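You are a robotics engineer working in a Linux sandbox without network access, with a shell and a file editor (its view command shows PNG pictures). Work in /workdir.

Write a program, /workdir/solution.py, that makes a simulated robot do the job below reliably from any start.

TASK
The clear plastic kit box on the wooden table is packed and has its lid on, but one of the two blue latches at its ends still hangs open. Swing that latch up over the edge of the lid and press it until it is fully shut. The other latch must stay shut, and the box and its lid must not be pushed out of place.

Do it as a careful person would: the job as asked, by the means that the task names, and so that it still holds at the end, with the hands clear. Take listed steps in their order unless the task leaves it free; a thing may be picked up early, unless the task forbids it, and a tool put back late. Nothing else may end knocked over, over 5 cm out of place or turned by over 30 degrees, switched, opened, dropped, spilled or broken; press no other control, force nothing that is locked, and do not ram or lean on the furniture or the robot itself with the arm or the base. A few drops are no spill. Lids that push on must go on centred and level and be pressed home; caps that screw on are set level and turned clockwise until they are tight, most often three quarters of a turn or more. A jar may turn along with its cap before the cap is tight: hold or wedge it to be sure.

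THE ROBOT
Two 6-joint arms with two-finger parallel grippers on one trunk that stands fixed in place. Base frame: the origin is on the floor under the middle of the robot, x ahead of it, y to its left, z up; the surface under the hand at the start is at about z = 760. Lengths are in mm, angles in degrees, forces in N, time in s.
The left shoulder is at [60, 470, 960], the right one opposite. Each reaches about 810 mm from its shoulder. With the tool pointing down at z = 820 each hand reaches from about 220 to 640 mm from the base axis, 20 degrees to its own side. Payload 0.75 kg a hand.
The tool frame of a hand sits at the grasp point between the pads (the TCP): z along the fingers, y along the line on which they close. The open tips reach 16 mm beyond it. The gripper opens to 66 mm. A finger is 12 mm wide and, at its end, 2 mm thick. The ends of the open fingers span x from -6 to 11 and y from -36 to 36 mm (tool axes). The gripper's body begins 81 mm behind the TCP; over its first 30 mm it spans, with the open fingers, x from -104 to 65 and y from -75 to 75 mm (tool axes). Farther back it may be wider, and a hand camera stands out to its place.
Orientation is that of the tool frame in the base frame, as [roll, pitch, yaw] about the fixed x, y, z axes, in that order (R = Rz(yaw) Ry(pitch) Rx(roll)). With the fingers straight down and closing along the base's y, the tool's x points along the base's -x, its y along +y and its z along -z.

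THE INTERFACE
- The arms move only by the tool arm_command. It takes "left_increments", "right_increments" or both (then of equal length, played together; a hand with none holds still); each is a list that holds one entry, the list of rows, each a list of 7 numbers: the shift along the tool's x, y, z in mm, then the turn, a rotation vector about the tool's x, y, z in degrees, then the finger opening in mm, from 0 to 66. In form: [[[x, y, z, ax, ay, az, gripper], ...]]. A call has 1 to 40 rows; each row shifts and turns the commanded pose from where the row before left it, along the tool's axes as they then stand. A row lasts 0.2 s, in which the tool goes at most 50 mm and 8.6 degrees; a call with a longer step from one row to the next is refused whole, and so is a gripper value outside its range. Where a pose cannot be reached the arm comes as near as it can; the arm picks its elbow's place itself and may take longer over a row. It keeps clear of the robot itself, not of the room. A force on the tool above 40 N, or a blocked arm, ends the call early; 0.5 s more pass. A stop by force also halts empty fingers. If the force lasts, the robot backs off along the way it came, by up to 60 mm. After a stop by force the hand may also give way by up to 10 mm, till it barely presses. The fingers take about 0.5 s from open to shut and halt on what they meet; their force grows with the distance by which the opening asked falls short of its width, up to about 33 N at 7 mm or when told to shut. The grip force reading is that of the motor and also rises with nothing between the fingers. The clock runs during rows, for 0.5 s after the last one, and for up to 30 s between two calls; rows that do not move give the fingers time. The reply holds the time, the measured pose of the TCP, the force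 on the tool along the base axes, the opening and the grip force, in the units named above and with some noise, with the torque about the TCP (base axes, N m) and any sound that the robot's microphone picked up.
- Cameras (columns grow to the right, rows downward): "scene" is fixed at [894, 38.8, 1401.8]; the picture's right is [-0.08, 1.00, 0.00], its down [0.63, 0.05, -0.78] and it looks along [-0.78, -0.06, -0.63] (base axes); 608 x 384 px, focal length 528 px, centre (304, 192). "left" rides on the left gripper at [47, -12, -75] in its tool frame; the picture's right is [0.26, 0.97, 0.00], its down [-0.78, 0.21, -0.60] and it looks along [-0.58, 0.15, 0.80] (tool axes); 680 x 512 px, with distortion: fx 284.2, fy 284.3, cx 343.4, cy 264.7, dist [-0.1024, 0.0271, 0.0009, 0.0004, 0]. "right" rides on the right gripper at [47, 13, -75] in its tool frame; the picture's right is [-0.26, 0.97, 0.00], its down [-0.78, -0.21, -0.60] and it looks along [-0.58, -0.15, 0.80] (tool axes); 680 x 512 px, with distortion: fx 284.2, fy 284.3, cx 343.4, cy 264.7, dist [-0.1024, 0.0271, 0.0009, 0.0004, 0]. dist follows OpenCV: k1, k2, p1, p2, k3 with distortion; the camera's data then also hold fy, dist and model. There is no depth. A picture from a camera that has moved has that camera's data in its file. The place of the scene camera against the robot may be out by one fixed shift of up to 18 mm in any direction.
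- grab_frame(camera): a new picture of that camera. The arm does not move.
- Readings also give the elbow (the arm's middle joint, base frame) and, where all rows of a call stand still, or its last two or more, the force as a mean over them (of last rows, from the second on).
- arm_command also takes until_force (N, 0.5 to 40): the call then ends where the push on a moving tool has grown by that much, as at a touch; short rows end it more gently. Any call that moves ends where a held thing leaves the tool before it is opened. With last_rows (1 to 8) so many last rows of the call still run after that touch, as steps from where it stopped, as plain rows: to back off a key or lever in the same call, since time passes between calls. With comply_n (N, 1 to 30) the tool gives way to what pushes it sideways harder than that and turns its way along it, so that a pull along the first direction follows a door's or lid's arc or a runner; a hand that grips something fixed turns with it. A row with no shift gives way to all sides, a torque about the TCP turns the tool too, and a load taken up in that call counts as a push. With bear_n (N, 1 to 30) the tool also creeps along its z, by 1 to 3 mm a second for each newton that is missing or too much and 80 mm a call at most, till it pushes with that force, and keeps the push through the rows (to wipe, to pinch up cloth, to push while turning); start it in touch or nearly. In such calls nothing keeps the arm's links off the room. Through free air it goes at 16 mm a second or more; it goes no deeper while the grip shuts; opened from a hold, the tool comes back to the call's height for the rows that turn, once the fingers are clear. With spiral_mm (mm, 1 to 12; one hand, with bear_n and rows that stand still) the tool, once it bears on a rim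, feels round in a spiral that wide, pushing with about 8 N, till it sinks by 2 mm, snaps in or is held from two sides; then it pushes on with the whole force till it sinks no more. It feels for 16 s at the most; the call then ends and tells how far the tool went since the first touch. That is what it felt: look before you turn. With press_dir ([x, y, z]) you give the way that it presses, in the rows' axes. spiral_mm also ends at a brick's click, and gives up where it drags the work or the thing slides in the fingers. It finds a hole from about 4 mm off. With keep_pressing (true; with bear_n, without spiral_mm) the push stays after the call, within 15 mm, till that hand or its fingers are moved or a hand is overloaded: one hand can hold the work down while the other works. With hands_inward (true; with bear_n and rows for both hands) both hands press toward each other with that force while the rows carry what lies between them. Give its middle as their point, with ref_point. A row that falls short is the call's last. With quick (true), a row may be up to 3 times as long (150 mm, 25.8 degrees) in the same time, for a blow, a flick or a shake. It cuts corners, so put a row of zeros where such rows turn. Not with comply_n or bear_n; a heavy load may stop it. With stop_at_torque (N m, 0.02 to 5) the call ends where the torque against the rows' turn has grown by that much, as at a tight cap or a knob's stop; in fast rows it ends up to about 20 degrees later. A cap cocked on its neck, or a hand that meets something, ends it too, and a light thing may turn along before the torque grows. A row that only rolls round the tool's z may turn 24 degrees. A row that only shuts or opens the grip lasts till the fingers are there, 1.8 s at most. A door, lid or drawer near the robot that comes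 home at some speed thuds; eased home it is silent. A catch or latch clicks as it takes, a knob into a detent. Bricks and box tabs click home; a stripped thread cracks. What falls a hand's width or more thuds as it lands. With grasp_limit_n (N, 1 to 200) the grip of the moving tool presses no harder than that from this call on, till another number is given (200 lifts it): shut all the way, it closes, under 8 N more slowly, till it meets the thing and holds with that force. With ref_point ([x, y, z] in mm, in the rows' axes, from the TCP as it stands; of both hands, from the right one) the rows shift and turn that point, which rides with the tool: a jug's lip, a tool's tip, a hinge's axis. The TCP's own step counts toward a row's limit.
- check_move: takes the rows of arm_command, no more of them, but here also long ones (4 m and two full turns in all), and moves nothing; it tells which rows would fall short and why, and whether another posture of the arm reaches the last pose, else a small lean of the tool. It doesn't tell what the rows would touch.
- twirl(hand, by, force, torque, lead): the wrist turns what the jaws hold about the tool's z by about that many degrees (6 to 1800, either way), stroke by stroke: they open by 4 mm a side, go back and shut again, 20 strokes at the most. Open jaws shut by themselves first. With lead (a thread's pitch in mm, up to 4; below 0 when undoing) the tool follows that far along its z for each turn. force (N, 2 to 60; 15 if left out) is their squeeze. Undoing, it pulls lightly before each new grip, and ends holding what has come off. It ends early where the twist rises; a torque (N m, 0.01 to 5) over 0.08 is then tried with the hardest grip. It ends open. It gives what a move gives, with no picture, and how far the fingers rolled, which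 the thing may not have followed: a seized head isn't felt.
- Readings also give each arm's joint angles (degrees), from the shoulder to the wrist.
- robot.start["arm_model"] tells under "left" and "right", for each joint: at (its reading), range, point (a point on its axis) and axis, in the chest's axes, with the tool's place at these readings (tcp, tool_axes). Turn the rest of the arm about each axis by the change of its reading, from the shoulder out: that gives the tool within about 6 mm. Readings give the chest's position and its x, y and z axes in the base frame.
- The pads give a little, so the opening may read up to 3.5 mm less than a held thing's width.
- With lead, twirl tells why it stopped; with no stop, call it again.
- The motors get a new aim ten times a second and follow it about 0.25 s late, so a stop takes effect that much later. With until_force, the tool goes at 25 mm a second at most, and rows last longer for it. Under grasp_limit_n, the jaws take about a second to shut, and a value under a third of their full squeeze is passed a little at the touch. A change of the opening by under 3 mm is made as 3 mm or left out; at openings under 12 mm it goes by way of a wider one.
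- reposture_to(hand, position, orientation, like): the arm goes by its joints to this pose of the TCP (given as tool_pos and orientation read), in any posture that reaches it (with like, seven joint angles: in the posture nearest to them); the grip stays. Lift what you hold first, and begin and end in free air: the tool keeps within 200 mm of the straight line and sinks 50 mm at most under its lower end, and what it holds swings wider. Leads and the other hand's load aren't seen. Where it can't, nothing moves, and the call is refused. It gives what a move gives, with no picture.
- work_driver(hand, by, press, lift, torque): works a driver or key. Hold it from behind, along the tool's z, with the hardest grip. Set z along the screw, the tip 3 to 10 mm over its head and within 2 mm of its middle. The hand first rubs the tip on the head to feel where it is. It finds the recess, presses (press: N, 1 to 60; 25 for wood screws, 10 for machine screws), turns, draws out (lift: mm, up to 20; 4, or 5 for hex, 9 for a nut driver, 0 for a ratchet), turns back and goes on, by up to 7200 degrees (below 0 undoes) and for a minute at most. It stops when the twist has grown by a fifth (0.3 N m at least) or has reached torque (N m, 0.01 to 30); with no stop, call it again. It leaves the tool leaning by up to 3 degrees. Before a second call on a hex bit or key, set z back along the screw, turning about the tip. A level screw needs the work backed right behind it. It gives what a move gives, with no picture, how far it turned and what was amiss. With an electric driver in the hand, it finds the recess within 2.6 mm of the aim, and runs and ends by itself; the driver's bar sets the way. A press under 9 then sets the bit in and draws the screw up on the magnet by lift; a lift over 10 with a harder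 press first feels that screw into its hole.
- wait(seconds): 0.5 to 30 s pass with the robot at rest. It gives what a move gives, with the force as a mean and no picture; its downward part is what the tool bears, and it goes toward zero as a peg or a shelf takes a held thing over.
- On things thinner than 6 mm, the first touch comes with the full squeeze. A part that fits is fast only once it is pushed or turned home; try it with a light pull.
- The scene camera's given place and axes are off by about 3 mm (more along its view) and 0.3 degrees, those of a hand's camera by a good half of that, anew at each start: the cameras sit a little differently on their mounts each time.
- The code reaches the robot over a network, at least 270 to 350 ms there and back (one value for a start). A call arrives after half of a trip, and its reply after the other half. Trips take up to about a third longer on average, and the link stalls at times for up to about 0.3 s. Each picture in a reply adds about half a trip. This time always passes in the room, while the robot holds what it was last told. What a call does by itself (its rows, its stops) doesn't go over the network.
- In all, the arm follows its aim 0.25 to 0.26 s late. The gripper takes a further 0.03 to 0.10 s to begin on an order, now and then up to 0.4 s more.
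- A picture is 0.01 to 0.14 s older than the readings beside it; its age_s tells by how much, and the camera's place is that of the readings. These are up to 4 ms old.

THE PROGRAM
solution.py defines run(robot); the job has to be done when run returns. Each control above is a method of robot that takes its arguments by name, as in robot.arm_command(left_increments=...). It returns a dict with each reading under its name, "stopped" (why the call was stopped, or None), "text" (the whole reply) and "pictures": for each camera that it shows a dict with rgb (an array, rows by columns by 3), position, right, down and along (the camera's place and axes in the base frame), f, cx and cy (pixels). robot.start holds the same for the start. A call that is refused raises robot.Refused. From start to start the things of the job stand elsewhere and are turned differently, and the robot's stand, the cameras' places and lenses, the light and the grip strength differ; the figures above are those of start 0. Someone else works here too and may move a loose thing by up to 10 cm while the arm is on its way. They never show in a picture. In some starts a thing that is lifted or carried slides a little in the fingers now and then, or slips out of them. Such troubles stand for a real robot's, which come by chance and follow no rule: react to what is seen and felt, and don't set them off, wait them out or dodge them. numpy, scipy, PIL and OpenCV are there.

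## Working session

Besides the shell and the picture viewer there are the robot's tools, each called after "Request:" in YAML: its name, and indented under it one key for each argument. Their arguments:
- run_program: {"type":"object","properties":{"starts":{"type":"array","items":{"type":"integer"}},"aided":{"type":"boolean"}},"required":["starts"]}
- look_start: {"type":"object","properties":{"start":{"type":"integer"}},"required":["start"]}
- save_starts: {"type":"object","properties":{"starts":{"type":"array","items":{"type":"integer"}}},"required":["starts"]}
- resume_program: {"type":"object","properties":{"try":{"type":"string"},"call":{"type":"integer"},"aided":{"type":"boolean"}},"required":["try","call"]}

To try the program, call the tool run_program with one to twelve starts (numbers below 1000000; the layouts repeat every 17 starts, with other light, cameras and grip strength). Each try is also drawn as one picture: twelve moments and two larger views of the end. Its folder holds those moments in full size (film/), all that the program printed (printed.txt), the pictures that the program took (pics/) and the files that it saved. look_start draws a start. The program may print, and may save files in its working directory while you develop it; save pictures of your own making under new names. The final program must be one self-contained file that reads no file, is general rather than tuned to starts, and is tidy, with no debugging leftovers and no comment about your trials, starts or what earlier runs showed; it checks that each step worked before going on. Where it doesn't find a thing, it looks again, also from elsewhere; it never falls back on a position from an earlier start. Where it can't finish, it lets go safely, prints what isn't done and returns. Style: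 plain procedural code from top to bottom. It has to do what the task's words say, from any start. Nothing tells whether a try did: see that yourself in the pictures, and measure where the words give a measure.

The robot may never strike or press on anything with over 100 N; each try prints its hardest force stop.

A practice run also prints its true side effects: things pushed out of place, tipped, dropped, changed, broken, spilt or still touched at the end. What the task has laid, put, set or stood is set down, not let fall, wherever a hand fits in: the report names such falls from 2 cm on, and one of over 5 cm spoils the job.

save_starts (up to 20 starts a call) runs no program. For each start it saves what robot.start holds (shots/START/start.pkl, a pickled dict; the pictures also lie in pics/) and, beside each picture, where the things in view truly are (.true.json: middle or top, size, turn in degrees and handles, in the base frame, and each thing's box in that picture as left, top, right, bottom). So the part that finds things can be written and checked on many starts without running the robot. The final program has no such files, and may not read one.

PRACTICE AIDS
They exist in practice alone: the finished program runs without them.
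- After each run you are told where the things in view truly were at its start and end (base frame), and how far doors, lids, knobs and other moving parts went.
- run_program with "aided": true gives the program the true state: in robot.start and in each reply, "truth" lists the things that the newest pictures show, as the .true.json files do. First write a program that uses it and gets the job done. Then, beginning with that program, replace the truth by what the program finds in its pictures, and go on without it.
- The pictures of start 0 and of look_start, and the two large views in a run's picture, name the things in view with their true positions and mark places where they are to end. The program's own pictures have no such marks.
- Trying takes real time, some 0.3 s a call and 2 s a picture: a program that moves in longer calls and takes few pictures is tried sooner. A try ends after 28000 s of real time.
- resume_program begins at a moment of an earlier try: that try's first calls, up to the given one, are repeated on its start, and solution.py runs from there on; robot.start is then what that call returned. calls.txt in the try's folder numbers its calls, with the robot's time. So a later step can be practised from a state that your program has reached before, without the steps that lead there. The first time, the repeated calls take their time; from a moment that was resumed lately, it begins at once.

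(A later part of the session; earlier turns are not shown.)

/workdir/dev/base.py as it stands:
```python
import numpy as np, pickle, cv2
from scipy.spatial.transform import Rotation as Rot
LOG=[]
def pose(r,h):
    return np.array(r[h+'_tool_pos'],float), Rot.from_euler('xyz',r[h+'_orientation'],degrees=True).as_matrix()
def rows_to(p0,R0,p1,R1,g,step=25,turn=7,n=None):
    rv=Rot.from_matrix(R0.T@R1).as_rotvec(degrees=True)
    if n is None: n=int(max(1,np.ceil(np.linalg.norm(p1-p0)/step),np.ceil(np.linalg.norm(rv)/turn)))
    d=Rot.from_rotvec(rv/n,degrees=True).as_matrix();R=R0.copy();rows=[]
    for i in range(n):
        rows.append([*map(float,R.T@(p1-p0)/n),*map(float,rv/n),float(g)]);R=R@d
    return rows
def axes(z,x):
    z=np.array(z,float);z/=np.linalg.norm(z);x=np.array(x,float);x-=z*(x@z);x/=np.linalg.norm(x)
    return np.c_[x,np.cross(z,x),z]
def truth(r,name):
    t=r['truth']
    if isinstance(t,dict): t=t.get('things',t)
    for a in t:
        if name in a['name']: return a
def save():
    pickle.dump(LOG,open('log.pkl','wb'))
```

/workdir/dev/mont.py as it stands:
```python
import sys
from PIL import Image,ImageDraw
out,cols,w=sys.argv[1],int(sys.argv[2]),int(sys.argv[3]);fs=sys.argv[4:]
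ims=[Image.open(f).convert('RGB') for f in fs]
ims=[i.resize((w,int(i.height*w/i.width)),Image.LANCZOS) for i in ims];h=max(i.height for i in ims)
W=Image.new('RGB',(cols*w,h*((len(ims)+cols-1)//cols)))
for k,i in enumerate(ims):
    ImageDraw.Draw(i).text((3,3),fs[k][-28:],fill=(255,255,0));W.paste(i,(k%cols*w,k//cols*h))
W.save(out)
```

View /workdir/pics/z.png

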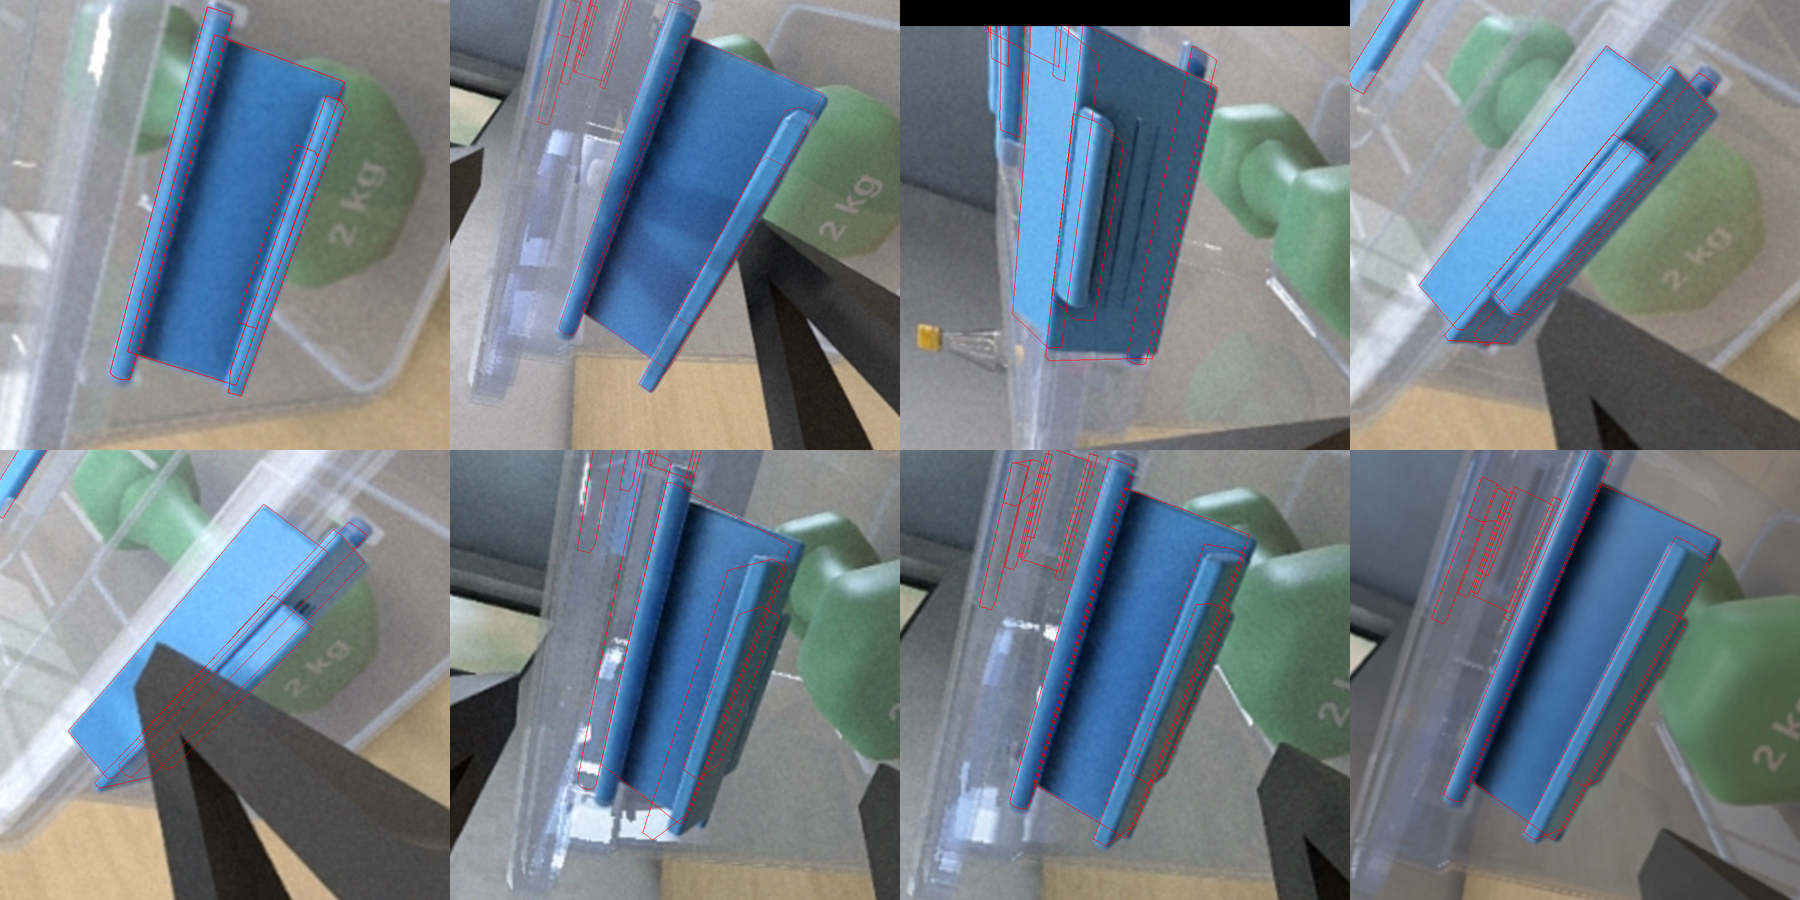

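```bash
cd /workdir; cat > dev/core.py <<'E'
import numpy as np
import cv2
from scipy.spatial.transform import Rotation

# ---------------------------------------------------------------- geometry
# Box frame: origin in the middle of the open latch's pin, x along the pin,
# y outward from the box's end, z up. A latch angle of 0 is shut.
PIN_TO_PIN = 332.0
PIN_HEIGHT = 898.0
HANGING = 148.0
JOINTS = [0, 1, 3, 4, 5, 6]
FRICTION_MIDDLE = np.array([-0.1, -0.68, 0.0, 0.0, 0.15, -0.4])
FRICTION_HALF = np.array([0.17, 1.3, 0.48, 0.2, 0.22, 0.28])


def turn(vector):
    return Rotation.from_rotvec(vector, degrees=True).as_matrix()


def turn_vector(matrix):
    return Rotation.from_matrix(matrix).as_rotvec(degrees=True)


def block(xs, ys, zs):
    return np.array([[x, y, z] for x in xs for y in ys for z in zs], float)


def latch_parts(angle):
    """Pin, plate, hook and thumb tab of a latch, each as the corners of a convex body."""
    ring = np.radians(np.arange(0, 360, 30))
    pin = np.array([[x, 2.8 * np.cos(a), 2.8 * np.sin(a)] for x in (-42, 42) for a in ring])
    parts = [pin, block((-37.8, 37.8), (4.5, 6.5), (0, 29.5)), block((-34, 34), (-9.4, 6.5), (26.9, 30.2)),
             block((-21.3, 21.3), (4.5, 14.5), (25, 29.6))]
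    swing = turn([-angle, 0, 0])
    return [part @ swing.T for part in parts]


def lid_parts(side):
    """The carry handle, lying toward the given side, and the shut latch at the far end."""
    y, z = -PIN_TO_PIN / 2, (26.4, 31.4)
    handle = [block((-31, -17), (y - 54, y + 54), z), block((-31, 23), (y - 54, y - 42.5), z),
              block((-31, 23), (y + 42.5, y + 54), z)]
    far = [part * [1, -1, 1] - [0, PIN_TO_PIN, 0] for part in latch_parts(0)[1:]]
    return [part * [side, 1, 1] for part in handle] + far


# ---------------------------------------------------------------- seeing
def lens(pic):
    matrix = np.array([[pic["f"], 0, pic["cx"]], [0, pic.get("fy", pic["f"]), pic["cy"]], [0, 0, 1.0]])
    return matrix, np.array(pic.get("dist", np.zeros(5)), float)


def rays(pic, pixels):
    return cv2.undistortPoints(np.asarray(pixels, float).reshape(-1, 1, 2), *lens(pic)).reshape(-1, 2)


def pixels(pic, flat):
    return cv2.projectPoints(np.c_[flat, np.ones(len(flat))], np.zeros(3), np.zeros(3), *lens(pic))[0].reshape(-1, 2)


def camera_axes(pic):
    return Rotation.from_matrix(np.c_[pic["right"], pic["down"], pic["along"]]).as_matrix()


def blueness(rgb):
    smooth = cv2.GaussianBlur(rgb.astype(np.float32), (0, 0), 0.8)
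    cool = 0.3 * smooth[..., 1] + 0.7 * smooth[..., 2]
    return (cool - smooth[..., 0]) / (cool + smooth[..., 0] + 20)


def analyse(pic):
    pic = dict(pic)
    rgb = pic["rgb"]
    blue = blueness(rgb)
    bright = cv2.GaussianBlur(rgb, (0, 0), 1).max(2)
    dark = ((bright < 90) & (blue < 0.1)) | (bright < 50)
    blue[dark] = 0
    hidden = cv2.dilate(cv2.morphologyEx(dark.astype(np.uint8), cv2.MORPH_OPEN, np.ones((5, 5), np.uint8)), np.ones((9, 9), np.uint8))
    hidden[:3] = hidden[-3:] = hidden[:, :3] = hidden[:, -3:] = 1
    fine = cv2.resize(blue, None, fx=3, fy=3, interpolation=cv2.INTER_LINEAR)
    contours = cv2.findContours((fine > 0.2).astype(np.uint8), cv2.RETR_EXTERNAL, cv2.CHAIN_APPROX_NONE)[0]
    edge = np.concatenate([c[::4, 0] for c in contours if len(c) > 60] + [np.zeros((1, 2), int)])
    edge = edge[hidden[edge[:, 1] // 3, edge[:, 0] // 3] == 0]
    pic.update(blue=blue, hidden=hidden > 0, axes=camera_axes(pic),
               edge=rays(pic, (edge + 0.5) / 3 - 0.5) if len(edge) else np.zeros((0, 2)))
    return pic


def flatten(pic, box, points):
    seen = (points @ box["axes"].T + box["pin"] - pic["position"]) @ pic["axes"]
    return seen[:, :2] / np.maximum(seen[:, 2:], 5.0)


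def hull(flat):
    return flat[cv2.convexHull((flat * 1000).astype(np.float32), returnPoints=False)[:, 0]]


def outside(points, flat):
    """Signed distance of picture points from the convex hull of flat."""
    corners = hull(flat)
    sides = np.roll(corners, -1, 0) - corners
    normals = np.c_[sides[:, 1], -sides[:, 0]] / (np.linalg.norm(sides, axis=1)[:, None] + 1e-12)
    return (points @ normals.T - (corners * normals).sum(1)).max(1)


def model(box, whole):
    return latch_parts(box["angle"]) + (lid_parts(box["side"]) if whole else [])


def misfit(pic, box, points, whole):
    return np.min([outside(points, flatten(pic, box, part)) for part in model(box, whole)], 0) * pic["f"]


def trusted_edge(pic, box):
    """Outline points, less those at the pin's brackets and at a face that looks down at the table."""
    points = pic["edge"]
    keep = np.ones(len(points), bool)
    for xs in ((38.5, 44), (-44, -38.5)):
        keep &= outside(points, flatten(pic, box, block(xs, (-4, 4), (-4, 4)))) > 0
    swing = turn([-box["angle"], 0, 0])
    face = block((-38, 38), (-9.4, 14.5), (30.2,)) @ swing.T
    view = (pic["position"] - box["pin"]) @ box["axes"] - face.mean(0)
    if box["angle"] > 90 and view @ swing[:, 2] > -0.05 * np.linalg.norm(view):
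        keep &= outside(points, flatten(pic, box, face)) * pic["f"] > 2.5
    return points[keep]


def nudged(box, change):
    return dict(box, pin=box["pin"] + box["axes"] @ change[:3], axes=box["axes"] @ turn(change[3:6]),
                angle=box["angle"] + change[6])


def fit(pic, box, mm, degrees, swing, whole, reaches=(30, 15, 8, 4)):
    """Lay the model on the blue outline; mm, degrees and swing tell how unsure the guess is."""
    spread = np.array([mm] * 3 + [degrees] * 3 + [swing], float)
    change = np.zeros(7)
    for reach in reaches:
        points = trusted_edge(pic, nudged(box, change)) if reach < 20 else pic["edge"]
        points = points[np.abs(misfit(pic, nudged(box, change), points, whole)) < reach]
        if len(points) < 20:
            break
        for _ in range(6):
            errors = misfit(pic, nudged(box, change), points, whole)
            slopes = np.array([misfit(pic, nudged(box, change + step), points, whole) - errors
                               for step in 0.05 * np.eye(7)]).T / 0.05
            weights = 0.1 / ((reach / 5) ** 2 + errors ** 2)
            step = -np.linalg.solve(slopes.T @ (weights[:, None] * slopes) + np.diag(spread ** -2),
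                                    slopes.T @ (weights * errors) + change / spread ** 2)
            change += step
            if np.abs(step).max() < 0.05:
                break
    return nudged(box, change)


def silhouette(pic, box, parts):
    mask = np.zeros(pic["blue"].shape, np.uint8)
    for part in parts:
        corners = hull(flatten(pic, box, part))
        if np.abs(corners).max() < 2.5:
            rim = np.linspace(corners, np.roll(corners, -1, 0), 4, endpoint=False, axis=1).reshape(-1, 2)
            cv2.fillPoly(mask, [np.round(pixels(pic, rim) * 8).astype(np.int32)], 1, shift=3)
    return mask


def overlap(pic, box, parts):
    """How well those parts agree with the blue in the picture, from 0 to 1."""
    mask = silhouette(pic, box, parts)
    near = (cv2.dilate(mask, np.ones((11, 11), np.uint8)) > 0) & ~pic["hidden"]
    mask, blue = (mask > 0) & near, (pic["blue"] > 0.18) & near
    return (mask & blue).sum() / max((mask | blue).sum(), 60)


# ---------------------------------------------------------------- moving
def read_pose(reply, hand):
    axes = Rotation.from_euler("xyz", reply[hand + "_orientation"], degrees=True).as_matrix()
    return np.array(reply[hand + "_tool_pos"], float), axes


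def new_arm(robot, hand, reply):
    return dict(robot=robot, hand=hand, reply=reply, command=read_pose(reply, hand), grip=66.0,
                model=robot.start["arm_model"][hand], chest=np.array(robot.start["chest position"], float),
                middle=FRICTION_MIDDLE * ([1] * 6 if hand == "left" else [1, 1, 1, -1, 1, 1]), lead=np.zeros(6))


def kinematics(arm, joints):
    """Tool pose and Jacobian (per degree) at the given joint angles."""
    chain = arm["model"]
    rotation, shift, hinges = np.eye(3), arm["chest"], []
    for angle, i in zip(joints, JOINTS):
        axis, point = np.array(chain["axis"][i]), np.array(chain["point"][i])
        hinges.append((rotation @ axis, rotation @ point + shift))
        swing = turn(axis / np.linalg.norm(axis) * (angle - chain["at"][i]))
        shift = shift + rotation @ (point - swing @ point)
        rotation = rotation @ swing
    position = rotation @ chain["tcp"] + shift
    jacobian = np.array([np.r_[np.radians(np.cross(axis, position - point)), axis] for axis, point in hinges]).T
    return position, rotation @ Rotation.from_matrix(np.transpose(chain["tool_axes"])).as_matrix(), jacobian


def joints_for(arm, pose, joints):
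    for _ in range(8):
        position, axes, jacobian = kinematics(arm, joints)
        error = np.r_[pose[0] - position, turn_vector(pose[1] @ axes.T)]
        joints = joints + np.linalg.solve(jacobian.T @ jacobian + 1e-3 * np.eye(6), jacobian.T @ error)
    return joints


def joints_now(arm):
    read = np.array(arm["reply"][arm["hand"] + "_joint angles"])[JOINTS]
    return joints_for(arm, read_pose(arm["reply"], arm["hand"]), read)


def between(start, end, mm, degrees):
    """Poses on the straight way from start to end, with steps no longer than mm and degrees."""
    shift, twist = end[0] - start[0], turn_vector(start[1].T @ end[1])
    count = int(max(1, np.ceil(np.linalg.norm(shift) / mm), np.ceil(np.linalg.norm(twist) / degrees)))
    return [(start[0] + shift * k / count, start[1] @ turn(twist * k / count)) for k in range(1, count + 1)]


def send(arm, poses, **options):
    """Command these poses one after the other; False if the arm was stopped or fell short."""
    rows = []
    for pose in poses:
        for position, axes in between(arm["command"], pose, 45, 8):
            shift = arm["command"][1].T @ (position - arm["command"][0])
            rows.append([*map(float, shift), *map(float, turn_vector(arm["command"][1].T @ axes)), arm["grip"]])
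            arm["command"] = (position, axes)
    for first in range(0, len(rows), 40):
        reply = arm["robot"].arm_command(**{arm["hand"] + "_increments": [rows[first:first + 40]]}, **options)
        arm["reply"] = reply
        debug_reply(arm)
        if reply["stopped"] or "short" in reply["text"]:
            arm["command"] = read_pose(reply, arm["hand"])
            return False
    return True


def follow(arm, waypoints, mm=25.0, **options):
    """Move through tool poses, leading each joint by as much as its friction holds it back."""
    pose, joints = read_pose(arm["reply"], arm["hand"]), joints_now(arm)
    commands = []
    for waypoint in waypoints:
        for pose in between(pose, waypoint, mm, 6):
            before, joints = joints, joints_for(arm, pose, joints)
            moving = np.abs(joints - before) > 0.02
            arm["lead"] = np.where(moving, np.sign(joints - before), arm["lead"])
            offset = kinematics(arm, joints)[2] @ (arm["middle"] + arm["lead"] * FRICTION_HALF)
            commands.append((pose[0] + offset[:3], turn(offset[3:]) @ pose[1]))
    arm["goal"] = joints
    return send(arm, commands + commands[-1:], **options)


def go(arm, pose, mm=25.0, within=1.5):
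    """Move to a pose through free air and correct what is left of the error."""
    for _ in range(4):
        if not follow(arm, [pose], mm):
            return False
        error = arm["goal"] - joints_now(arm)
        arm["middle"] = arm["middle"] + np.clip(0.6 * error, -0.3, 0.3)
        if np.linalg.norm(pose[0] - read_pose(arm["reply"], arm["hand"])[0]) < within:
            break
        mm = min(mm, 5.0)
    return True


def tip_offset(arm):
    """The end of the lower finger's pad, in the tool frame."""
    return np.array([0, 33.0 if arm["hand"] == "left" else -33.0, 16.0])


def tool_pose(arm, box, tip, tilt):
    """Tool pose with the lower fingertip at tip (box frame), facing the box's end and tilted down by tilt."""
    z = np.array([0, -np.cos(np.radians(tilt)), -np.sin(np.radians(tilt))])
    x = np.array([-1.0 if arm["hand"] == "left" else 1.0, 0, 0])
    axes = box["axes"] @ np.c_[x, np.cross(z, x), z]
    return box["pin"] + box["axes"] @ tip - axes @ tip_offset(arm), axes


def tip_place(arm, box):
    position, axes = read_pose(arm["reply"], arm["hand"])
    return (position + axes @ tip_offset(arm) - box["pin"]) @ box["axes"]


def picture(robot, camera):
    reply = robot.grab_frame(camera=camera)
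    debug_picture(camera, reply)
    return analyse(reply["pictures"][camera])
E
cat > dev/dbg.py <<'E'
import pickle
LOG=[];TR={}
np.set_printoptions(linewidth=200,suppress=True,precision=1)
def debug_reply(arm):
    r=arm['reply'];LOG.append(('move',arm['hand'],arm['command'],r))
    extra=[l for l in r['text'].split('\n') if not l.startswith(('left','right','chest','t:','stops so'))]
    if extra: print('   >>',extra)
def debug_picture(cam,r):
    LOG.append(('pic',cam,r))
    for t in r.get('truth',[]): TR[t['name']]=t
def report(tag,arm,box,pic=None):
    t=TR.get('table box left latch',{});r=arm['reply'];h=arm['hand']
    LOG.append(('box',tag,box))
    q=joints_now(arm);e=joints_for(arm,arm['command'],q)-q-arm['middle']
    print(tag.ljust(7),'tip',tip_place(arm,box),'pin',box['pin'],turn_vector(box['axes']),'ang %.0f'%box['angle'],'ov %.2f'%overlap(pic,box,latch_parts(box['angle'])) if pic else '','| true',t.get('now'),t.get('pivot'),'F',np.round(r[h+'_contact_force']),'e',e[:3])
def save(): pickle.dump(LOG,open('log.pkl','wb'))
def align(pic,box):
    n,lab,st,ce=cv2.connectedComponentsWithStats((pic['blue']>.25).astype(np.uint8))
    mid=latch_parts(box['angle'])[1].mean(0)
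    q=(box['pin']+box['axes']@mid-pic['position'])@pic['axes'];k=1+np.argmax(st[1:,4]);w=np.r_[rays(pic,ce[k])[0],1]
    return dict(box,pin=box['pin']+pic['axes']@(w*q[2]-q))
E
cat > dev/e4.py <<'E'
def run(robot):
  try:
    r=robot.start;debug_picture('start',r)
    box=dict(pin=np.array(TR['table box left latch']['pivot']),axes=np.eye(3),angle=148.,side=1)
    arm=new_arm(robot,'left',r)
    def look(tag,mm,deg,sw,whole,al=False):
        nonlocal box
        pic=picture(robot,'left')
        if al: box=align(pic,box)
        box=fit(pic,box,mm,deg,sw,whole,(30,15,8,4) if al or sw>5 else (12,8,4));report(tag,arm,box,pic)
    T=-10
    go(arm,tool_pose(arm,box,[10,110,50],25),within=5);look('a',30,5,1,True,True)
    go(arm,tool_pose(arm,box,[20,70,50],T),within=5);look('b',20,3,1,True,True)
    go(arm,tool_pose(arm,box,[30,45,40],T),within=5);look('b2',10,2,1,True)
    go(arm,tool_pose(arm,box,[0,45,0],T),within=5);look('b3',10,.3,1,False)
    go(arm,tool_pose(arm,box,[0,40,-41],T));look('c',5,.3,1,False)
    go(arm,tool_pose(arm,box,[0,15,-41],T),10);look('d',5,.3,1,False)
    go(arm,tool_pose(arm,box,[0,-6,-39],T),5);look('e',5,.3,1,False)
    robot.grab_frame(camera='scene')
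    for o,u in [(-5,-32),(-2,-29),(2,-27),(6,-24),(10,-20),(13,-15),(15,-8),(16,0),(16,8),(16,15),(15,19)]:
        follow(arm,[tool_pose(arm,box,[0,o,u],T)],2);look(f'{o},{u}',2,.3,20,False)
    for o in range(13,-20,-2):
        follow(arm,[tool_pose(arm,box,[0,o,20],T)],2);pic=picture(robot,'left');report(str(o),arm,box,pic)
        if TR['table box left latch']['now']<1: break
    go(arm,tool_pose(arm,box,[0,45,20],T),10,5);look('back',5,1,20,True)
    go(arm,tool_pose(arm,box,[10,70,50],25),within=5);look('a',10,3,10,True)
  finally: save()
E
cat dev/core.py dev/dbg.py dev/e4.py > solution.py
```

```text
(no output)
```

Request:
run_program:
  starts: [4]
  aided: true

```text
start 4: the program ran to its end; ended at 96 s after 75 calls; force stops 0; side effects: none; picture: runs/005_start4/film.png
truly, at the start (base frame, mm): table box left latch middle [470.0, 23.0, 879.0], turned to 148.0 degrees (shut 0.0, open 150.0); table box carry handle middle [457.0, -150.0, 927.0], turned to -0.0 degrees (shut 0.0, open 92.0); box lid middle [470.0, -150.0, 916.0], turned -90.0 degrees; storage box middle [470.0, -150.0, 840.0], turned -90.0 degrees; hand weight middle [470.0, -150.0, 798.0], turned -90.0 degrees; table box right latch middle [470.0, -320.0, 918.0], turned to -0.0 degrees (shut 0.0, open 150.0)
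truly, at the end (base frame, mm): table box left latch middle [475.0, 5.0, 914.0], turned to 25.9 degrees (shut 0.0, open 150.0); table box carry handle middle [459.0, -173.0, 927.0], turned to -0.0 degrees (shut 0.0, open 92.0); box lid middle [473.0, -173.0, 916.0], turned -91.0 degrees; storage box middle [473.0, -173.0, 840.0], turned -91.0 degrees; hand weight middle [473.0, -173.0, 798.0], turned -91.0 degrees; table box right latch middle [470.0, -343.0, 918.0], turned to -0.0 degrees (shut 0.0, open 150.0)
truly, parts that move: table box left latch turns from 0 (shut) to 150 (open) degrees: 148 at the start, 20.7 to 148 on the way, 25.9 at the end; table box carry handle turns from 0 (shut) to 92 (open) degrees: -0 at the start, -0 to -0 on the way, -0 at the end; table box right latch turns from 0 (shut) to 150 (open) degrees: -0 at the start, -0 to -0 on the way, -0 at the end
.6  1.5 -0.7]
7       tip [ 2.9 12.3 20. ] pin [473.6  18.8 891.5] [ 1.2 -2.8  0.8] ang 18 ov 0.90 | true 21.7 [471.0, 15.0, 898.0] F [-12.  13.   6.] e [ 0.8  1.6 -0.9]
5       tip [ 4.5 10.9 19.6] pin [473.6  18.8 891.5] [ 1.2 -2.8  0.8] ang 18 ov 0.88 | true 21.5 [472.0, 14.0, 898.0] F [-14.  15.   7.] e [ 0.9  1.5 -0.7]
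3       tip [ 5.6  9.9 18.9] pin [473.6  18.8 891.5] [ 1.2 -2.8  0.8] ang 18 ov 0.86 | true 21.4 [473.0, 13.0, 898.0] F [-13.  13.   7.] e [ 1.1  1.5 -0.8]
1       tip [ 6.9  8.8 18.4] pin [473.6  18.8 891.5] [ 1.2 -2.8  0.8] ang 18 ov 0.83 | true 21.2 [474.0, 12.0, 898.0] F [-8. 12.  6.] e [ 1.2  1.4 -0.8]
-1      tip [ 8.3  6.8 18.6] pin [473.6  18.8 891.5] [ 1.2 -2.8  0.8] ang 18 ov 0.79 | true 20.9 [475.0, 10.0, 898.0] F [-14.  14.   6.] e [ 1.2  1.4 -0.7]
-3      tip [ 8.7  5.9 18.4] pin [473.6  18.8 891.5] [ 1.2 -2.8  0.8] ang 18 ov 0.77 | true 21.2 [476.0, 10.0, 898.0] F [-12.  15.   6.] e [ 1.3  1.5 -0.8]
-5      tip [ 9.3  4.2 18.1] pin [473.6  18.8 891.5] [ 1.2 -2.8  0.8] ang 18 ov 0.73 | true 20.8 [476.0, 8.0, 898.0] F [-10.  14.   4.] e [ 1.4  1.4 -0.7]
-7      tip [ 9.7  1.4 18.3] pin [473.6  18.8 891.5] [ 1.2 -2.8  0.8] ang 18 ov 0.69 | true 20.8 [477.0, 6.0, 898.0] F [-11.  15.   5.] e [ 1.3  1.3 -0.5]
-9      tip [ 7.5 -2.5 18.2] pin [473.6  18.8 891.5] [ 1.2 -2.8  0.8] ang 18 ov 0.67 | true 22.0 [474.0, 1.0, 898.0] F [-9. 11.  5.] e [ 1.   1.4 -0.7]
-11     tip [ 7.3 -3.2 18.6] pin [473.6  18.8 891.5] [ 1.2 -2.8  0.8] ang 18 ov 0.66 | true 20.7 [475.0, 1.0, 898.0] F [-11.  15.   4.] e [ 1.2  1.5 -0.7]
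-13     tip [ 8.2 -5.5 18.5] pin [473.6  18.8 891.5] [ 1.2 -2.8  0.8] ang 18 ov 0.62 | true 20.7 [475.0, -1.0, 898.0] F [-13.  15.   5.] e [ 1.2  1.2 -0.4]
-15     tip [ 9.5 -7.5 18.1] pin [473.6  18.8 891.5] [ 1.2 -2.8  0.8] ang 18 ov 0.60 | true 20.9 [476.0, -4.0, 898.0] F [-13.  15.   6.] e [ 1.3  1.3 -0.3]
-17     tip [  7.6 -10.7  18.1] pin [473.6  18.8 891.5] [ 1.2 -2.8  0.8] ang 18 ov 0.57 | true 22.2 [475.0, -7.0, 898.0] F [-10.  12.   6.] e [ 1.   1.1 -0.5]
-19     tip [  8.6 -11.8  17.9] pin [473.6  18.8 891.5] [ 1.2 -2.8  0.8] ang 18 ov 0.55 | true 21.0 [475.0, -8.0, 898.0] F [-15.  15.   5.] e [ 1.2  1.2 -0.4]
back    tip [-5.6 56.8 18.6] pin [477.9   7.5 896.2] [ 1.9 -2.7  0.8] ang 38 ov 0.88 | true 25.9 [475.0, -7.0, 898.0] F [13. -8. -9.] e [-0.2 -0.9  0.3]
a       tip [ 7.2 82.6 56.5] pin [481.8  -4.7 893.3] [ 0.6 -4.  -1.1] ang 27 ov 0.95 | true 25.9 [475.0, -7.0, 898.0] F [ 0.  1. -7.] e [ 0.3 -1.2 -0.3]
```

```bash
cd /workdir; d=$(ls -d runs/* | tail -1); echo $d; head -22 $d/printed.txt | sed 's/  */ /g'
```

```text
runs/005_start4
a tip [ 6.8 108.1 52.7] pin [475.7 17.4 892.4] [ 0.5 -3.3 -0.3] ang 148 ov 0.98 | true 148.0 [470.0, 16.0, 898.0] F [-14. 4. 1.] e [-0.2 1.1 -0.4]
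b tip [20.9 71.5 52. ] pin [476.7 15.6 891. ] [ 0.9 -2.7 1. ] ang 148 ov 0.98 | true 148.0 [470.0, 16.0, 898.0] F [-13. 6. 6.] e [ 0.2 1.3 -0.4]
b2 tip [30.9 45.3 40.3] pin [475.3 15.5 890.2] [ 1.1 -3.1 1.3] ang 148 ov 0.98 | true 148.0 [470.0, 16.0, 898.0] F [-14. 7. 5.] e [ 0.2 1.4 -0.6]
b3 tip [ 2.9 47.4 -2.1] pin [473. 14.4 891.2] [ 1.1 -3.2 1.3] ang 148 ov 0.92 | true 148.0 [470.0, 16.0, 898.0] F [ 4. -2. 4.] e [0.2 1.2 0.5]
c tip [ 1.3 40.4 -41.6] pin [471.3 12.8 892.1] [ 1.1 -3. 1.3] ang 148 ov 0.84 | true 148.0 [470.0, 16.0, 898.0] F [-11. 6. 8.] e [ 0.1 1.3 -0.5]
d tip [ 0.9 14.8 -42.6] pin [470.9 12.6 892.7] [ 1.1 -3. 1.3] ang 147 ov 0.82 | true 148.0 [470.0, 16.0, 898.0] F [-13. 8. 8.] e [ 0.2 1.2 -0.3]
e tip [ -0.1 -7.6 -39. ] pin [471.1 13.3 893. ] [ 1.2 -2.8 1.4] ang 147 ov 0.91 | true 148.0 [470.0, 16.0, 898.0] F [-6. 5. 6.] e [ 0.1 1.3 -0.5]
-5,-32 tip [ -0.4 -5. -31.3] pin [471.3 13.7 892.9] [ 1.2 -2.7 1.4] ang 146 ov 0.92 | true 147.8 [470.0, 16.0, 898.0] F [ 12. -8. -12.] e [-0.1 -1. 0.2]
-2,-29 tip [ -0.7 -1.8 -29.4] pin [471.4 13.6 892.7] [ 1.2 -2.7 1.5] ang 139 ov 0.90 | true 141.2 [470.0, 16.0, 898.0] F [ 14. -11. -13.] e [-0.1 -1.2 0.5]
2,-27 tip [ -0.7 2.3 -27.9] pin [471.8 13.9 892.3] [ 1.2 -2.7 1.6] ang 131 ov 0.95 | true 133.0 [470.0, 16.0, 898.0] F [ 14. -9. -13.] e [-0.1 -1.2 0.4]
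6,-24 tip [ 0.2 7.8 -24.1] pin [472.1 13.4 892.6] [ 1.2 -2.8 1.5] ang 118 ov 0.91 | true 118.7 [470.0, 16.0, 898.0] F [ 13. -9. -13.] e [-0. -1.1 0.2]
10,-20 tip [ -0.4 11.4 -18.1] pin [472.5 13.8 892.3] [ 1.2 -2.8 1.5] ang 106 ov 0.96 | true 106.7 [470.0, 16.0, 898.0] F [ 14. -9. -11.] e [-0. -0.8 -0.1]
13,-15 tip [ -0.8 13.8 -13. ] pin [473.3 14. 891. ] [ 1.2 -2.9 1.5] ang 94 ov 0.94 | true 97.1 [470.0, 16.0, 898.0] F [ 13. -9. -11.] e [-0.1 -1. 0.1]
15,-8 tip [-0.4 15.1 -5.8] pin [473.3 15. 891. ] [ 1.2 -2.8 1.4] ang 79 ov 0.94 | true 82.1 [470.0, 16.0, 898.0] F [ 14. -9. -12.] e [-0.1 -0.8 -0. ]
16,0 tip [ 0.1 16.5 -1.4] pin [473. 14.9 893. ] [ 1.2 -2.8 1.2] ang 66 ov 0.94 | true 65.2 [470.0, 16.0, 898.0] F [ 13. -8. -11.] e [-0.1 -1. 0.3]
16,8 tip [-1.2 16.3 10.6] pin [473.8 16.4 891. ] [ 1.2 -2.8 1.1] ang 33 ov 0.91 | true 37.7 [470.0, 16.0, 898.0] F [ 10. -6. -10.] e [-0. -0.9 -0.1]
16,15 tip [ 0.6 14.5 16.9] pin [473.7 18.3 891.4] [ 1.2 -2.7 1. ] ang 20 ov 0.95 | true 27.4 [470.0, 16.0, 898.0] F [-2. 0. -8.] e [-0.1 -0.9 -0.6]
15,19 tip [ 0.6 14.9 20. ] pin [473.6 18.8 891.5] [ 1.2 -2.8 0.8] ang 18 ov 0.95 | true 25.3 [470.0, 16.0, 898.0] F [ 16. -10. -12.] e [-0.1 -1. 0.4]
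13 tip [ 0.3 14.4 20.5] pin [473.6 18.8 891.5] [ 1.2 -2.8 0.8] ang 18 ov 0.94 | true 24.2 [470.0, 16.0, 898.0] F [-12. 9. 4.] e [ 0.3 1.5 -0.8]
11 tip [ 1.6 13.3 19.5] pin [473.6 18.8 891.5] [ 1.2 -2.8 0.8] ang 18 ov 0.94 | true 23.0 [470.0, 16.0, 898.0] F [-14. 11. 4.] e [ 0.5 1.4 -0.6]
9 tip [ 2.3 12.6 20.1] pin [473.6 18.8 891.5] [ 1.2 -2.8 0.8] ang 18 ov 0.92 | true 22.0 [470.0, 16.0, 898.0] F [-16. 13. 6.] e [ 0.6 1.5 -0.7]
7 tip [ 2.9 12.3 20. ] pin [473.6 18.8 891.5] [ 1.2 -2.8 0.8] ang 18 ov 0.90 | true 21.7 [471.0, 15.0, 898.0] F [-12. 13. 6.] e [ 0.8 1.6 -0.9]
```

```bash
cd /workdir; cat > dev/a4.py <<'E'
import sys; sys.path.insert(0,'dev')
from base import *; from kin import *
np.set_printoptions(linewidth=200,suppress=True,precision=2)
for d in ('runs/004_start3','runs/004_start14'):
    L=pickle.load(open(d+'/log.pkl','rb'));s=L[0];m=s['arm_model']['left'];ch=np.array(s['chest position']);E=[];T=[]
    for k,(tag,p,R,r,_) in enumerate(L[3:]):
        q=np.array(r['left_joint angles'])[IDX];pm,Rm=pose(r,'left')
        qm=ik(m,q,ch,pm,Rm);qc=ik(m,q,ch,p,R);J=fk(m,qm,ch)[2]
        T.append(-(J[:3].T@r['left_contact_force']*180/np.pi/1000+J[3:].T@r['left_ft_torque']));E.append(qc-qm)
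    E=np.array(E);T=np.array(T)
    for j in range(6):
        a=np.polyfit(E[:,j],T[:,j],1);print(d,j,a,'res',np.std(T[:,j]-np.polyval(a,E[:,j])).round(2),'zero at',(-a[1]/a[0]).round(2),'tau range',np.percentile(T[:,j],[5,95]))
E
python3 dev/a4.py; python3 dev/mont.py pics/z.png 3 560 runs/005_start4/pics/*scene.png $(ls runs/005_start4/pics/*left.png | tail -3) runs/005_start4/film/$(ls runs/005_start4/film | sed -n 8p); ls runs/005_start4/film
```

```text
runs/004_start3 0 [-0.75 -0.04] res 2.51 zero at -0.06 tau range [-3.34  3.66]
runs/004_start3 1 [3.19 0.95] res 0.41 zero at -0.3 tau range [-5.58  3.38]
runs/004_start3 2 [ 2.39 -0.46] res 0.62 zero at 0.19 tau range [-2.39  1.62]
runs/004_start3 3 [2.05 0.23] res 1.01 zero at -0.11 tau range [-1.18  1.56]
runs/004_start3 4 [ 1.7  -0.13] res 2.75 zero at 0.07 tau range [-3.53  4.1 ]
runs/004_start3 5 [0.03 0.02] res 0.05 zero at -0.61 tau range [-0.08  0.08]
runs/004_start14 0 [-1.08 -0.29] res 2.48 zero at -0.26 tau range [-3.24  3.59]
runs/004_start14 1 [3.   1.36] res 0.49 zero at -0.45 tau range [-5.49  3.  ]
runs/004_start14 2 [ 2.12 -0.28] res 0.59 zero at 0.13 tau range [-1.83  1.38]
runs/004_start14 3 [1.41 0.55] res 0.83 zero at -0.39 tau range [-1.01  1.25]
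runs/004_start14 4 [0.4  0.19] res 2.77 zero at -0.47 tau range [-3.5  4.3]
runs/004_start14 5 [0.04 0.02] res 0.04 zero at -0.39 tau range [-0.08  0.07]
00_0s.png
01_13s.png
02_18s.png
03_25s.png
04_32s.png
05_45s.png
06_52s.png
07_63s.png
08_69s.png
09_81s.png
10_87s.png
11_96s.png
```

View /workdir/pics/z.png

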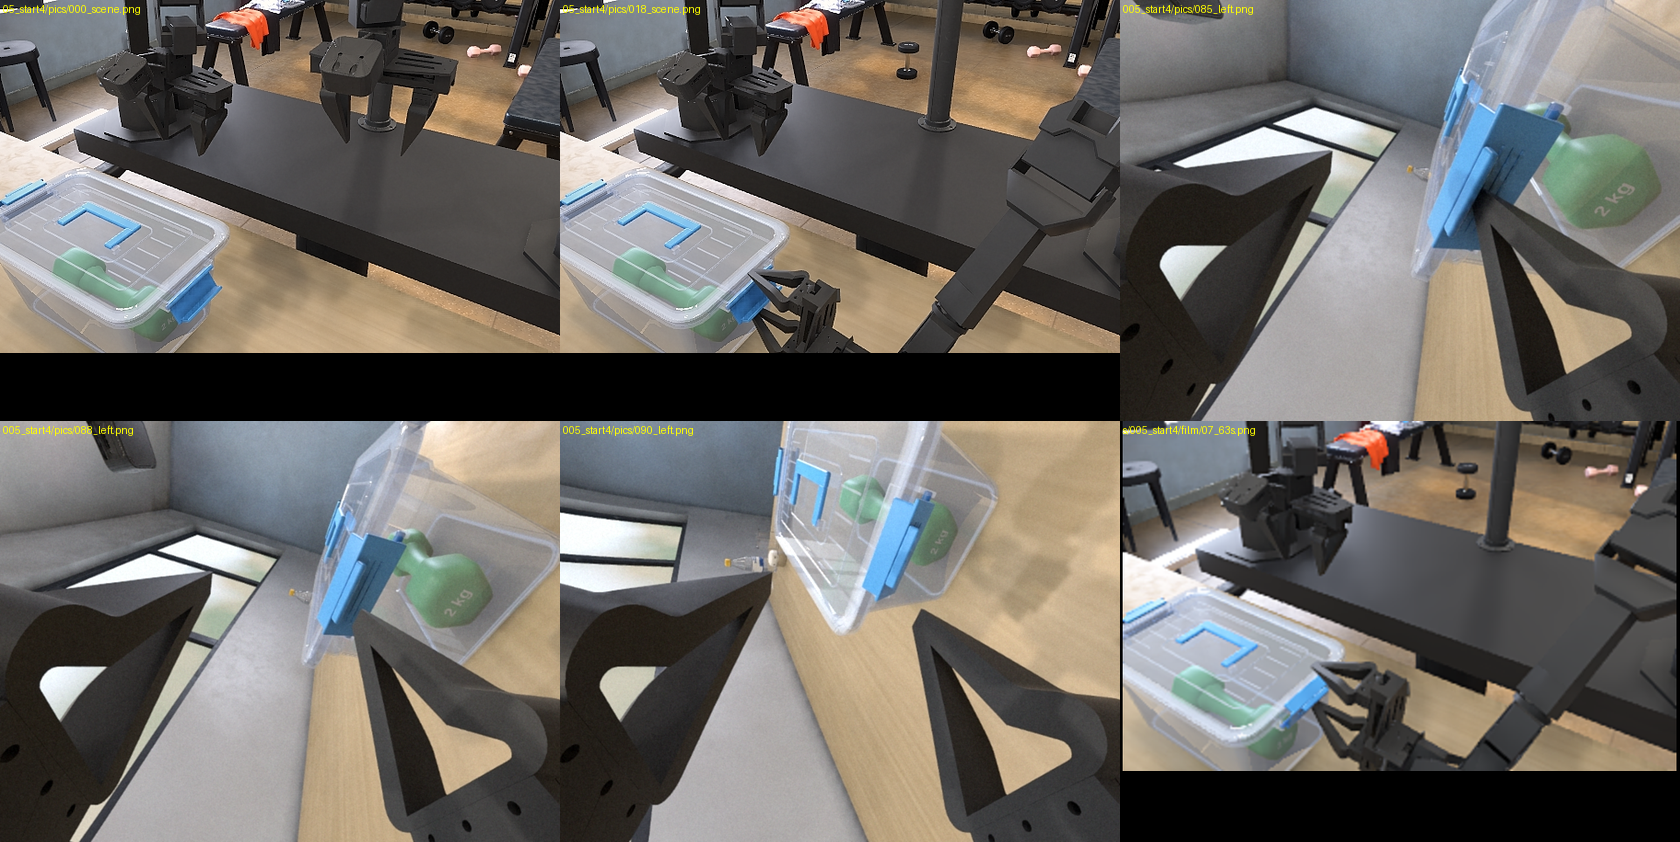

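```bash
cd /workdir; cat > dev/a5.py <<'E'
import sys,pickle; sys.path.insert(0,'dev')
from core import *
np.set_printoptions(linewidth=200,suppress=True,precision=2)
class R: start=pickle.load(open('shots/4/start.pkl','rb'))
arm=new_arm(R,'left',R.start)
L=[l for l in pickle.load(open('runs/005_start4/log.pkl','rb')) if l[0]=='move']
E=[];T=[]
for _,h,c,r in L[8:]:
    arm['reply']=r;q=joints_now(arm);e=joints_for(arm,c,q)-q;p,A,J=kinematics(arm,q)
    F=np.array(r['left_contact_force']);w=np.cross(-A[:,2]*200,F)/1000
    tau=-(J[:3].T@F*180/np.pi/1000+J[3:].T@(w+r['left_ft_torque']));E.append(e);T.append(tau)
for e,t,l in list(zip(E,T,L[8:]))[-22::2]: print(e,t,l[3]['left_ft_torque'])
E
python3 dev/a5.py
python3 - <<'E'
import re
s=open('/workdir/dev/core.py').read()
s=s.replace('''FRICTION_HALF = np.array([0.17, 1.3, 0.48, 0.2, 0.22, 0.28])
''','''FRICTION_HALF = np.array([0.17, 1.3, 0.48, 0.2, 0.22, 0.28])
STIFFNESS = np.array([2.8, 3.0, 2.8, 1.5, 1.5, 1.5])
''')
s=s.replace('''np.array([0, 33.0 if arm["hand"] == "left" else -33.0, 16.0])''','''np.array([0, arm["grip"] / 2 * (1 if arm["hand"] == "left" else -1), 16.0])''')
s+='''

def far_end(box):
    return dict(box, pin=box["pin"] - PIN_TO_PIN * box["axes"][:, 1], axes=box["axes"] @ turn([0, 0, 180]))


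def pushing(arm, pose, force):
    """The command under which the fingertip rests at pose and pushes with force (N, base axes)."""
    jacobian = kinematics(arm, joints_for(arm, pose, joints_now(arm)))[2]
    torque = np.degrees(jacobian[:3].T @ force) / 1000 + jacobian[3:].T @ np.cross(pose[1] @ tip_offset(arm), force) / 1000
    offset = jacobian @ (arm["middle"] + torque / STIFFNESS)
    return pose[0] + offset[:3], turn(offset[3:]) @ pose[1]
'''
open('/workdir/dev/core.py','w').write(s)
E
cat > dev/e5.py <<'E'
def run(robot):
  try:
    r=robot.start;debug_picture('start',r)
    box=dict(pin=np.array(TR['table box left latch']['pivot']),axes=np.eye(3),angle=148.,side=1)
    box2=dict(box)
    arm=new_arm(robot,'left',r);oth=new_arm(robot,'right',r)
    def look(tag,mm,deg,sw,whole,al=False):
        nonlocal box
        pic=picture(robot,'left')
        if al: box=align(pic,box)
        box=fit(pic,box,mm,deg,sw,whole,(30,15,8,4) if al or sw>5 else (12,8,4));report(tag,arm,box,pic)
    T=-10
    oth['grip']=0.
    go(oth,tool_pose(oth,far_end(box2),[30,0,120],60),within=8)
    go(oth,tool_pose(oth,far_end(box2),[-30,70,50],30),within=5)
    pic=picture(robot,'right');box2=fit(pic,box2,20,4,1,True,(50,30,15,8,4));report('R',oth,far_end(box2));print(overlap(pic,box2,lid_parts(1)))
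    go(oth,tool_pose(oth,far_end(box2),[-30,50,20],30),within=5)
    pic=picture(robot,'right');box2=fit(pic,box2,10,2,1,True,(30,15,8,4));report('R',oth,far_end(box2));print(overlap(pic,box2,lid_parts(1)))
    go(oth,tool_pose(oth,far_end(box2),[0,45,-45],30),within=3)
    go(arm,tool_pose(arm,box,[20,70,50],T),within=5);look('b',20,3,1,True,True)
    go(arm,tool_pose(arm,box,[0,40,-41],T));look('c',5,.3,1,False)
    go(arm,tool_pose(arm,box,[0,-6,-39],T),5);look('e',5,.3,1,False)
    follow(arm,[tool_pose(arm,box,[0,o,u],T) for o,u in [(-5,-32),(-2,-29),(2,-27),(6,-24),(10,-20),(13,-15),(15,-8),(16,0),(16,8),(16,15),(15,19)]],2)
    pic=picture(robot,'left');report('up',arm,box,pic)
    go(oth,tool_pose(oth,far_end(box2),[0,0,-45],30),10,within=2)
    for o in range(-2,-30,-2):
        follow(oth,[tool_pose(oth,far_end(box2),[0,o,-45],30)],2);report('R%d'%o,oth,far_end(box2))
        if tip_place(oth,far_end(box2))[1]-o>2.5: break
    picture(robot,'right');picture(robot,'scene')
    hold=read_pose(oth['reply'],'right');out=box['axes'][:,1]
    for F in range(4,34,2):
        send(oth,[pushing(oth,hold,out*max(F-4,3))]*2)
        o=tip_place(arm,box)[1]
        send(arm,[pushing(arm,tool_pose(arm,box,[0,o,21],T),-out*F)]*2)
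        oth['reply']=arm['reply']
        pic=picture(robot,'left');report('F%d'%F,arm,box,pic);print('       R',tip_place(oth,far_end(box2)),np.round(arm['reply']['right_contact_force']))
        if TR['table box left latch']['now']<1: break
    for F in (F/2,F/4,0):
        send(arm,[pushing(arm,read_pose(arm['reply'],'left'),-out*F)]*2)
        send(oth,[pushing(oth,hold,out*F)]*2)
    arm['reply']=oth['reply']
    go(arm,tool_pose(arm,box,[0,45,20],T),10,5);box['angle']=0;look('back',5,1,20,True)
    go(oth,tool_pose(oth,far_end(box2),[0,45,-45],30),10,within=5)
    go(arm,tool_pose(arm,box,[10,70,50],25),within=5);look('a',10,3,10,True)
  finally: save()
E
cat dev/core.py dev/dbg.py dev/e5.py > solution.py
```

```text
[-0.22 -1.92  0.17 -0.26 -0.18  0.04] [-0.03 -3.71  0.68 -0.15 -0.14  0.01] [-0.2, -0.01, 0.04]
[-0.3  -2.08  0.66  0.18  0.41 -0.24] [-0.57 -4.58  1.57 -0.09 -0.14  0.04] [-0.17, -0.04, 0.0]
[ 0.25  0.39 -0.42  0.07 -0.12 -0.5 ] [ 1.47  1.28 -2.72  0.1  -0.24 -0.02] [-0.12, -0.02, -0.24]
[ 0.63  0.56 -0.63  0.28 -0.31 -0.55] [ 2.39  1.75 -2.49  0.27 -0.23 -0.06] [0.0, 0.0, -0.38]
[ 0.87  0.46 -0.55  0.2  -0.13 -0.6 ] [ 2.42  2.4  -2.41  0.32  0.21 -0.05] [0.38, 0.04, -0.14]
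[ 1.    0.31 -0.47 -0.23 -0.09 -0.38] [ 2.56  1.73 -2.97 -0.01 -0.01 -0.09] [0.0, 0.09, -0.03]
[ 1.21  0.4  -0.46  0.14  0.06 -0.58] [ 3.19  1.2  -2.33  0.09 -0.14 -0.05] [-0.04, 0.02, -0.18]
[ 0.83  0.38 -0.45 -0.08  0.23 -0.48] [ 2.41  1.53 -1.87  0.14  0.03  0.01] [0.11, -0.02, -0.09]
[ 1.05  0.19 -0.13  0.28  0.21 -0.37] [ 2.93  1.46 -2.78  0.29  0.2   0.1 ] [0.33, -0.11, -0.07]
[ 0.84  0.09 -0.24 -0.24  0.23 -0.19] [ 2.71  1.75 -2.08  0.26  0.45 -0.01] [0.52, 0.03, 0.08]
[-0.36 -1.64  0.38 -0.15  0.29 -0.91] [-0.59 -3.54  1.37 -0.13  0.36 -0.07] [0.21, 0.12, 0.3]
```

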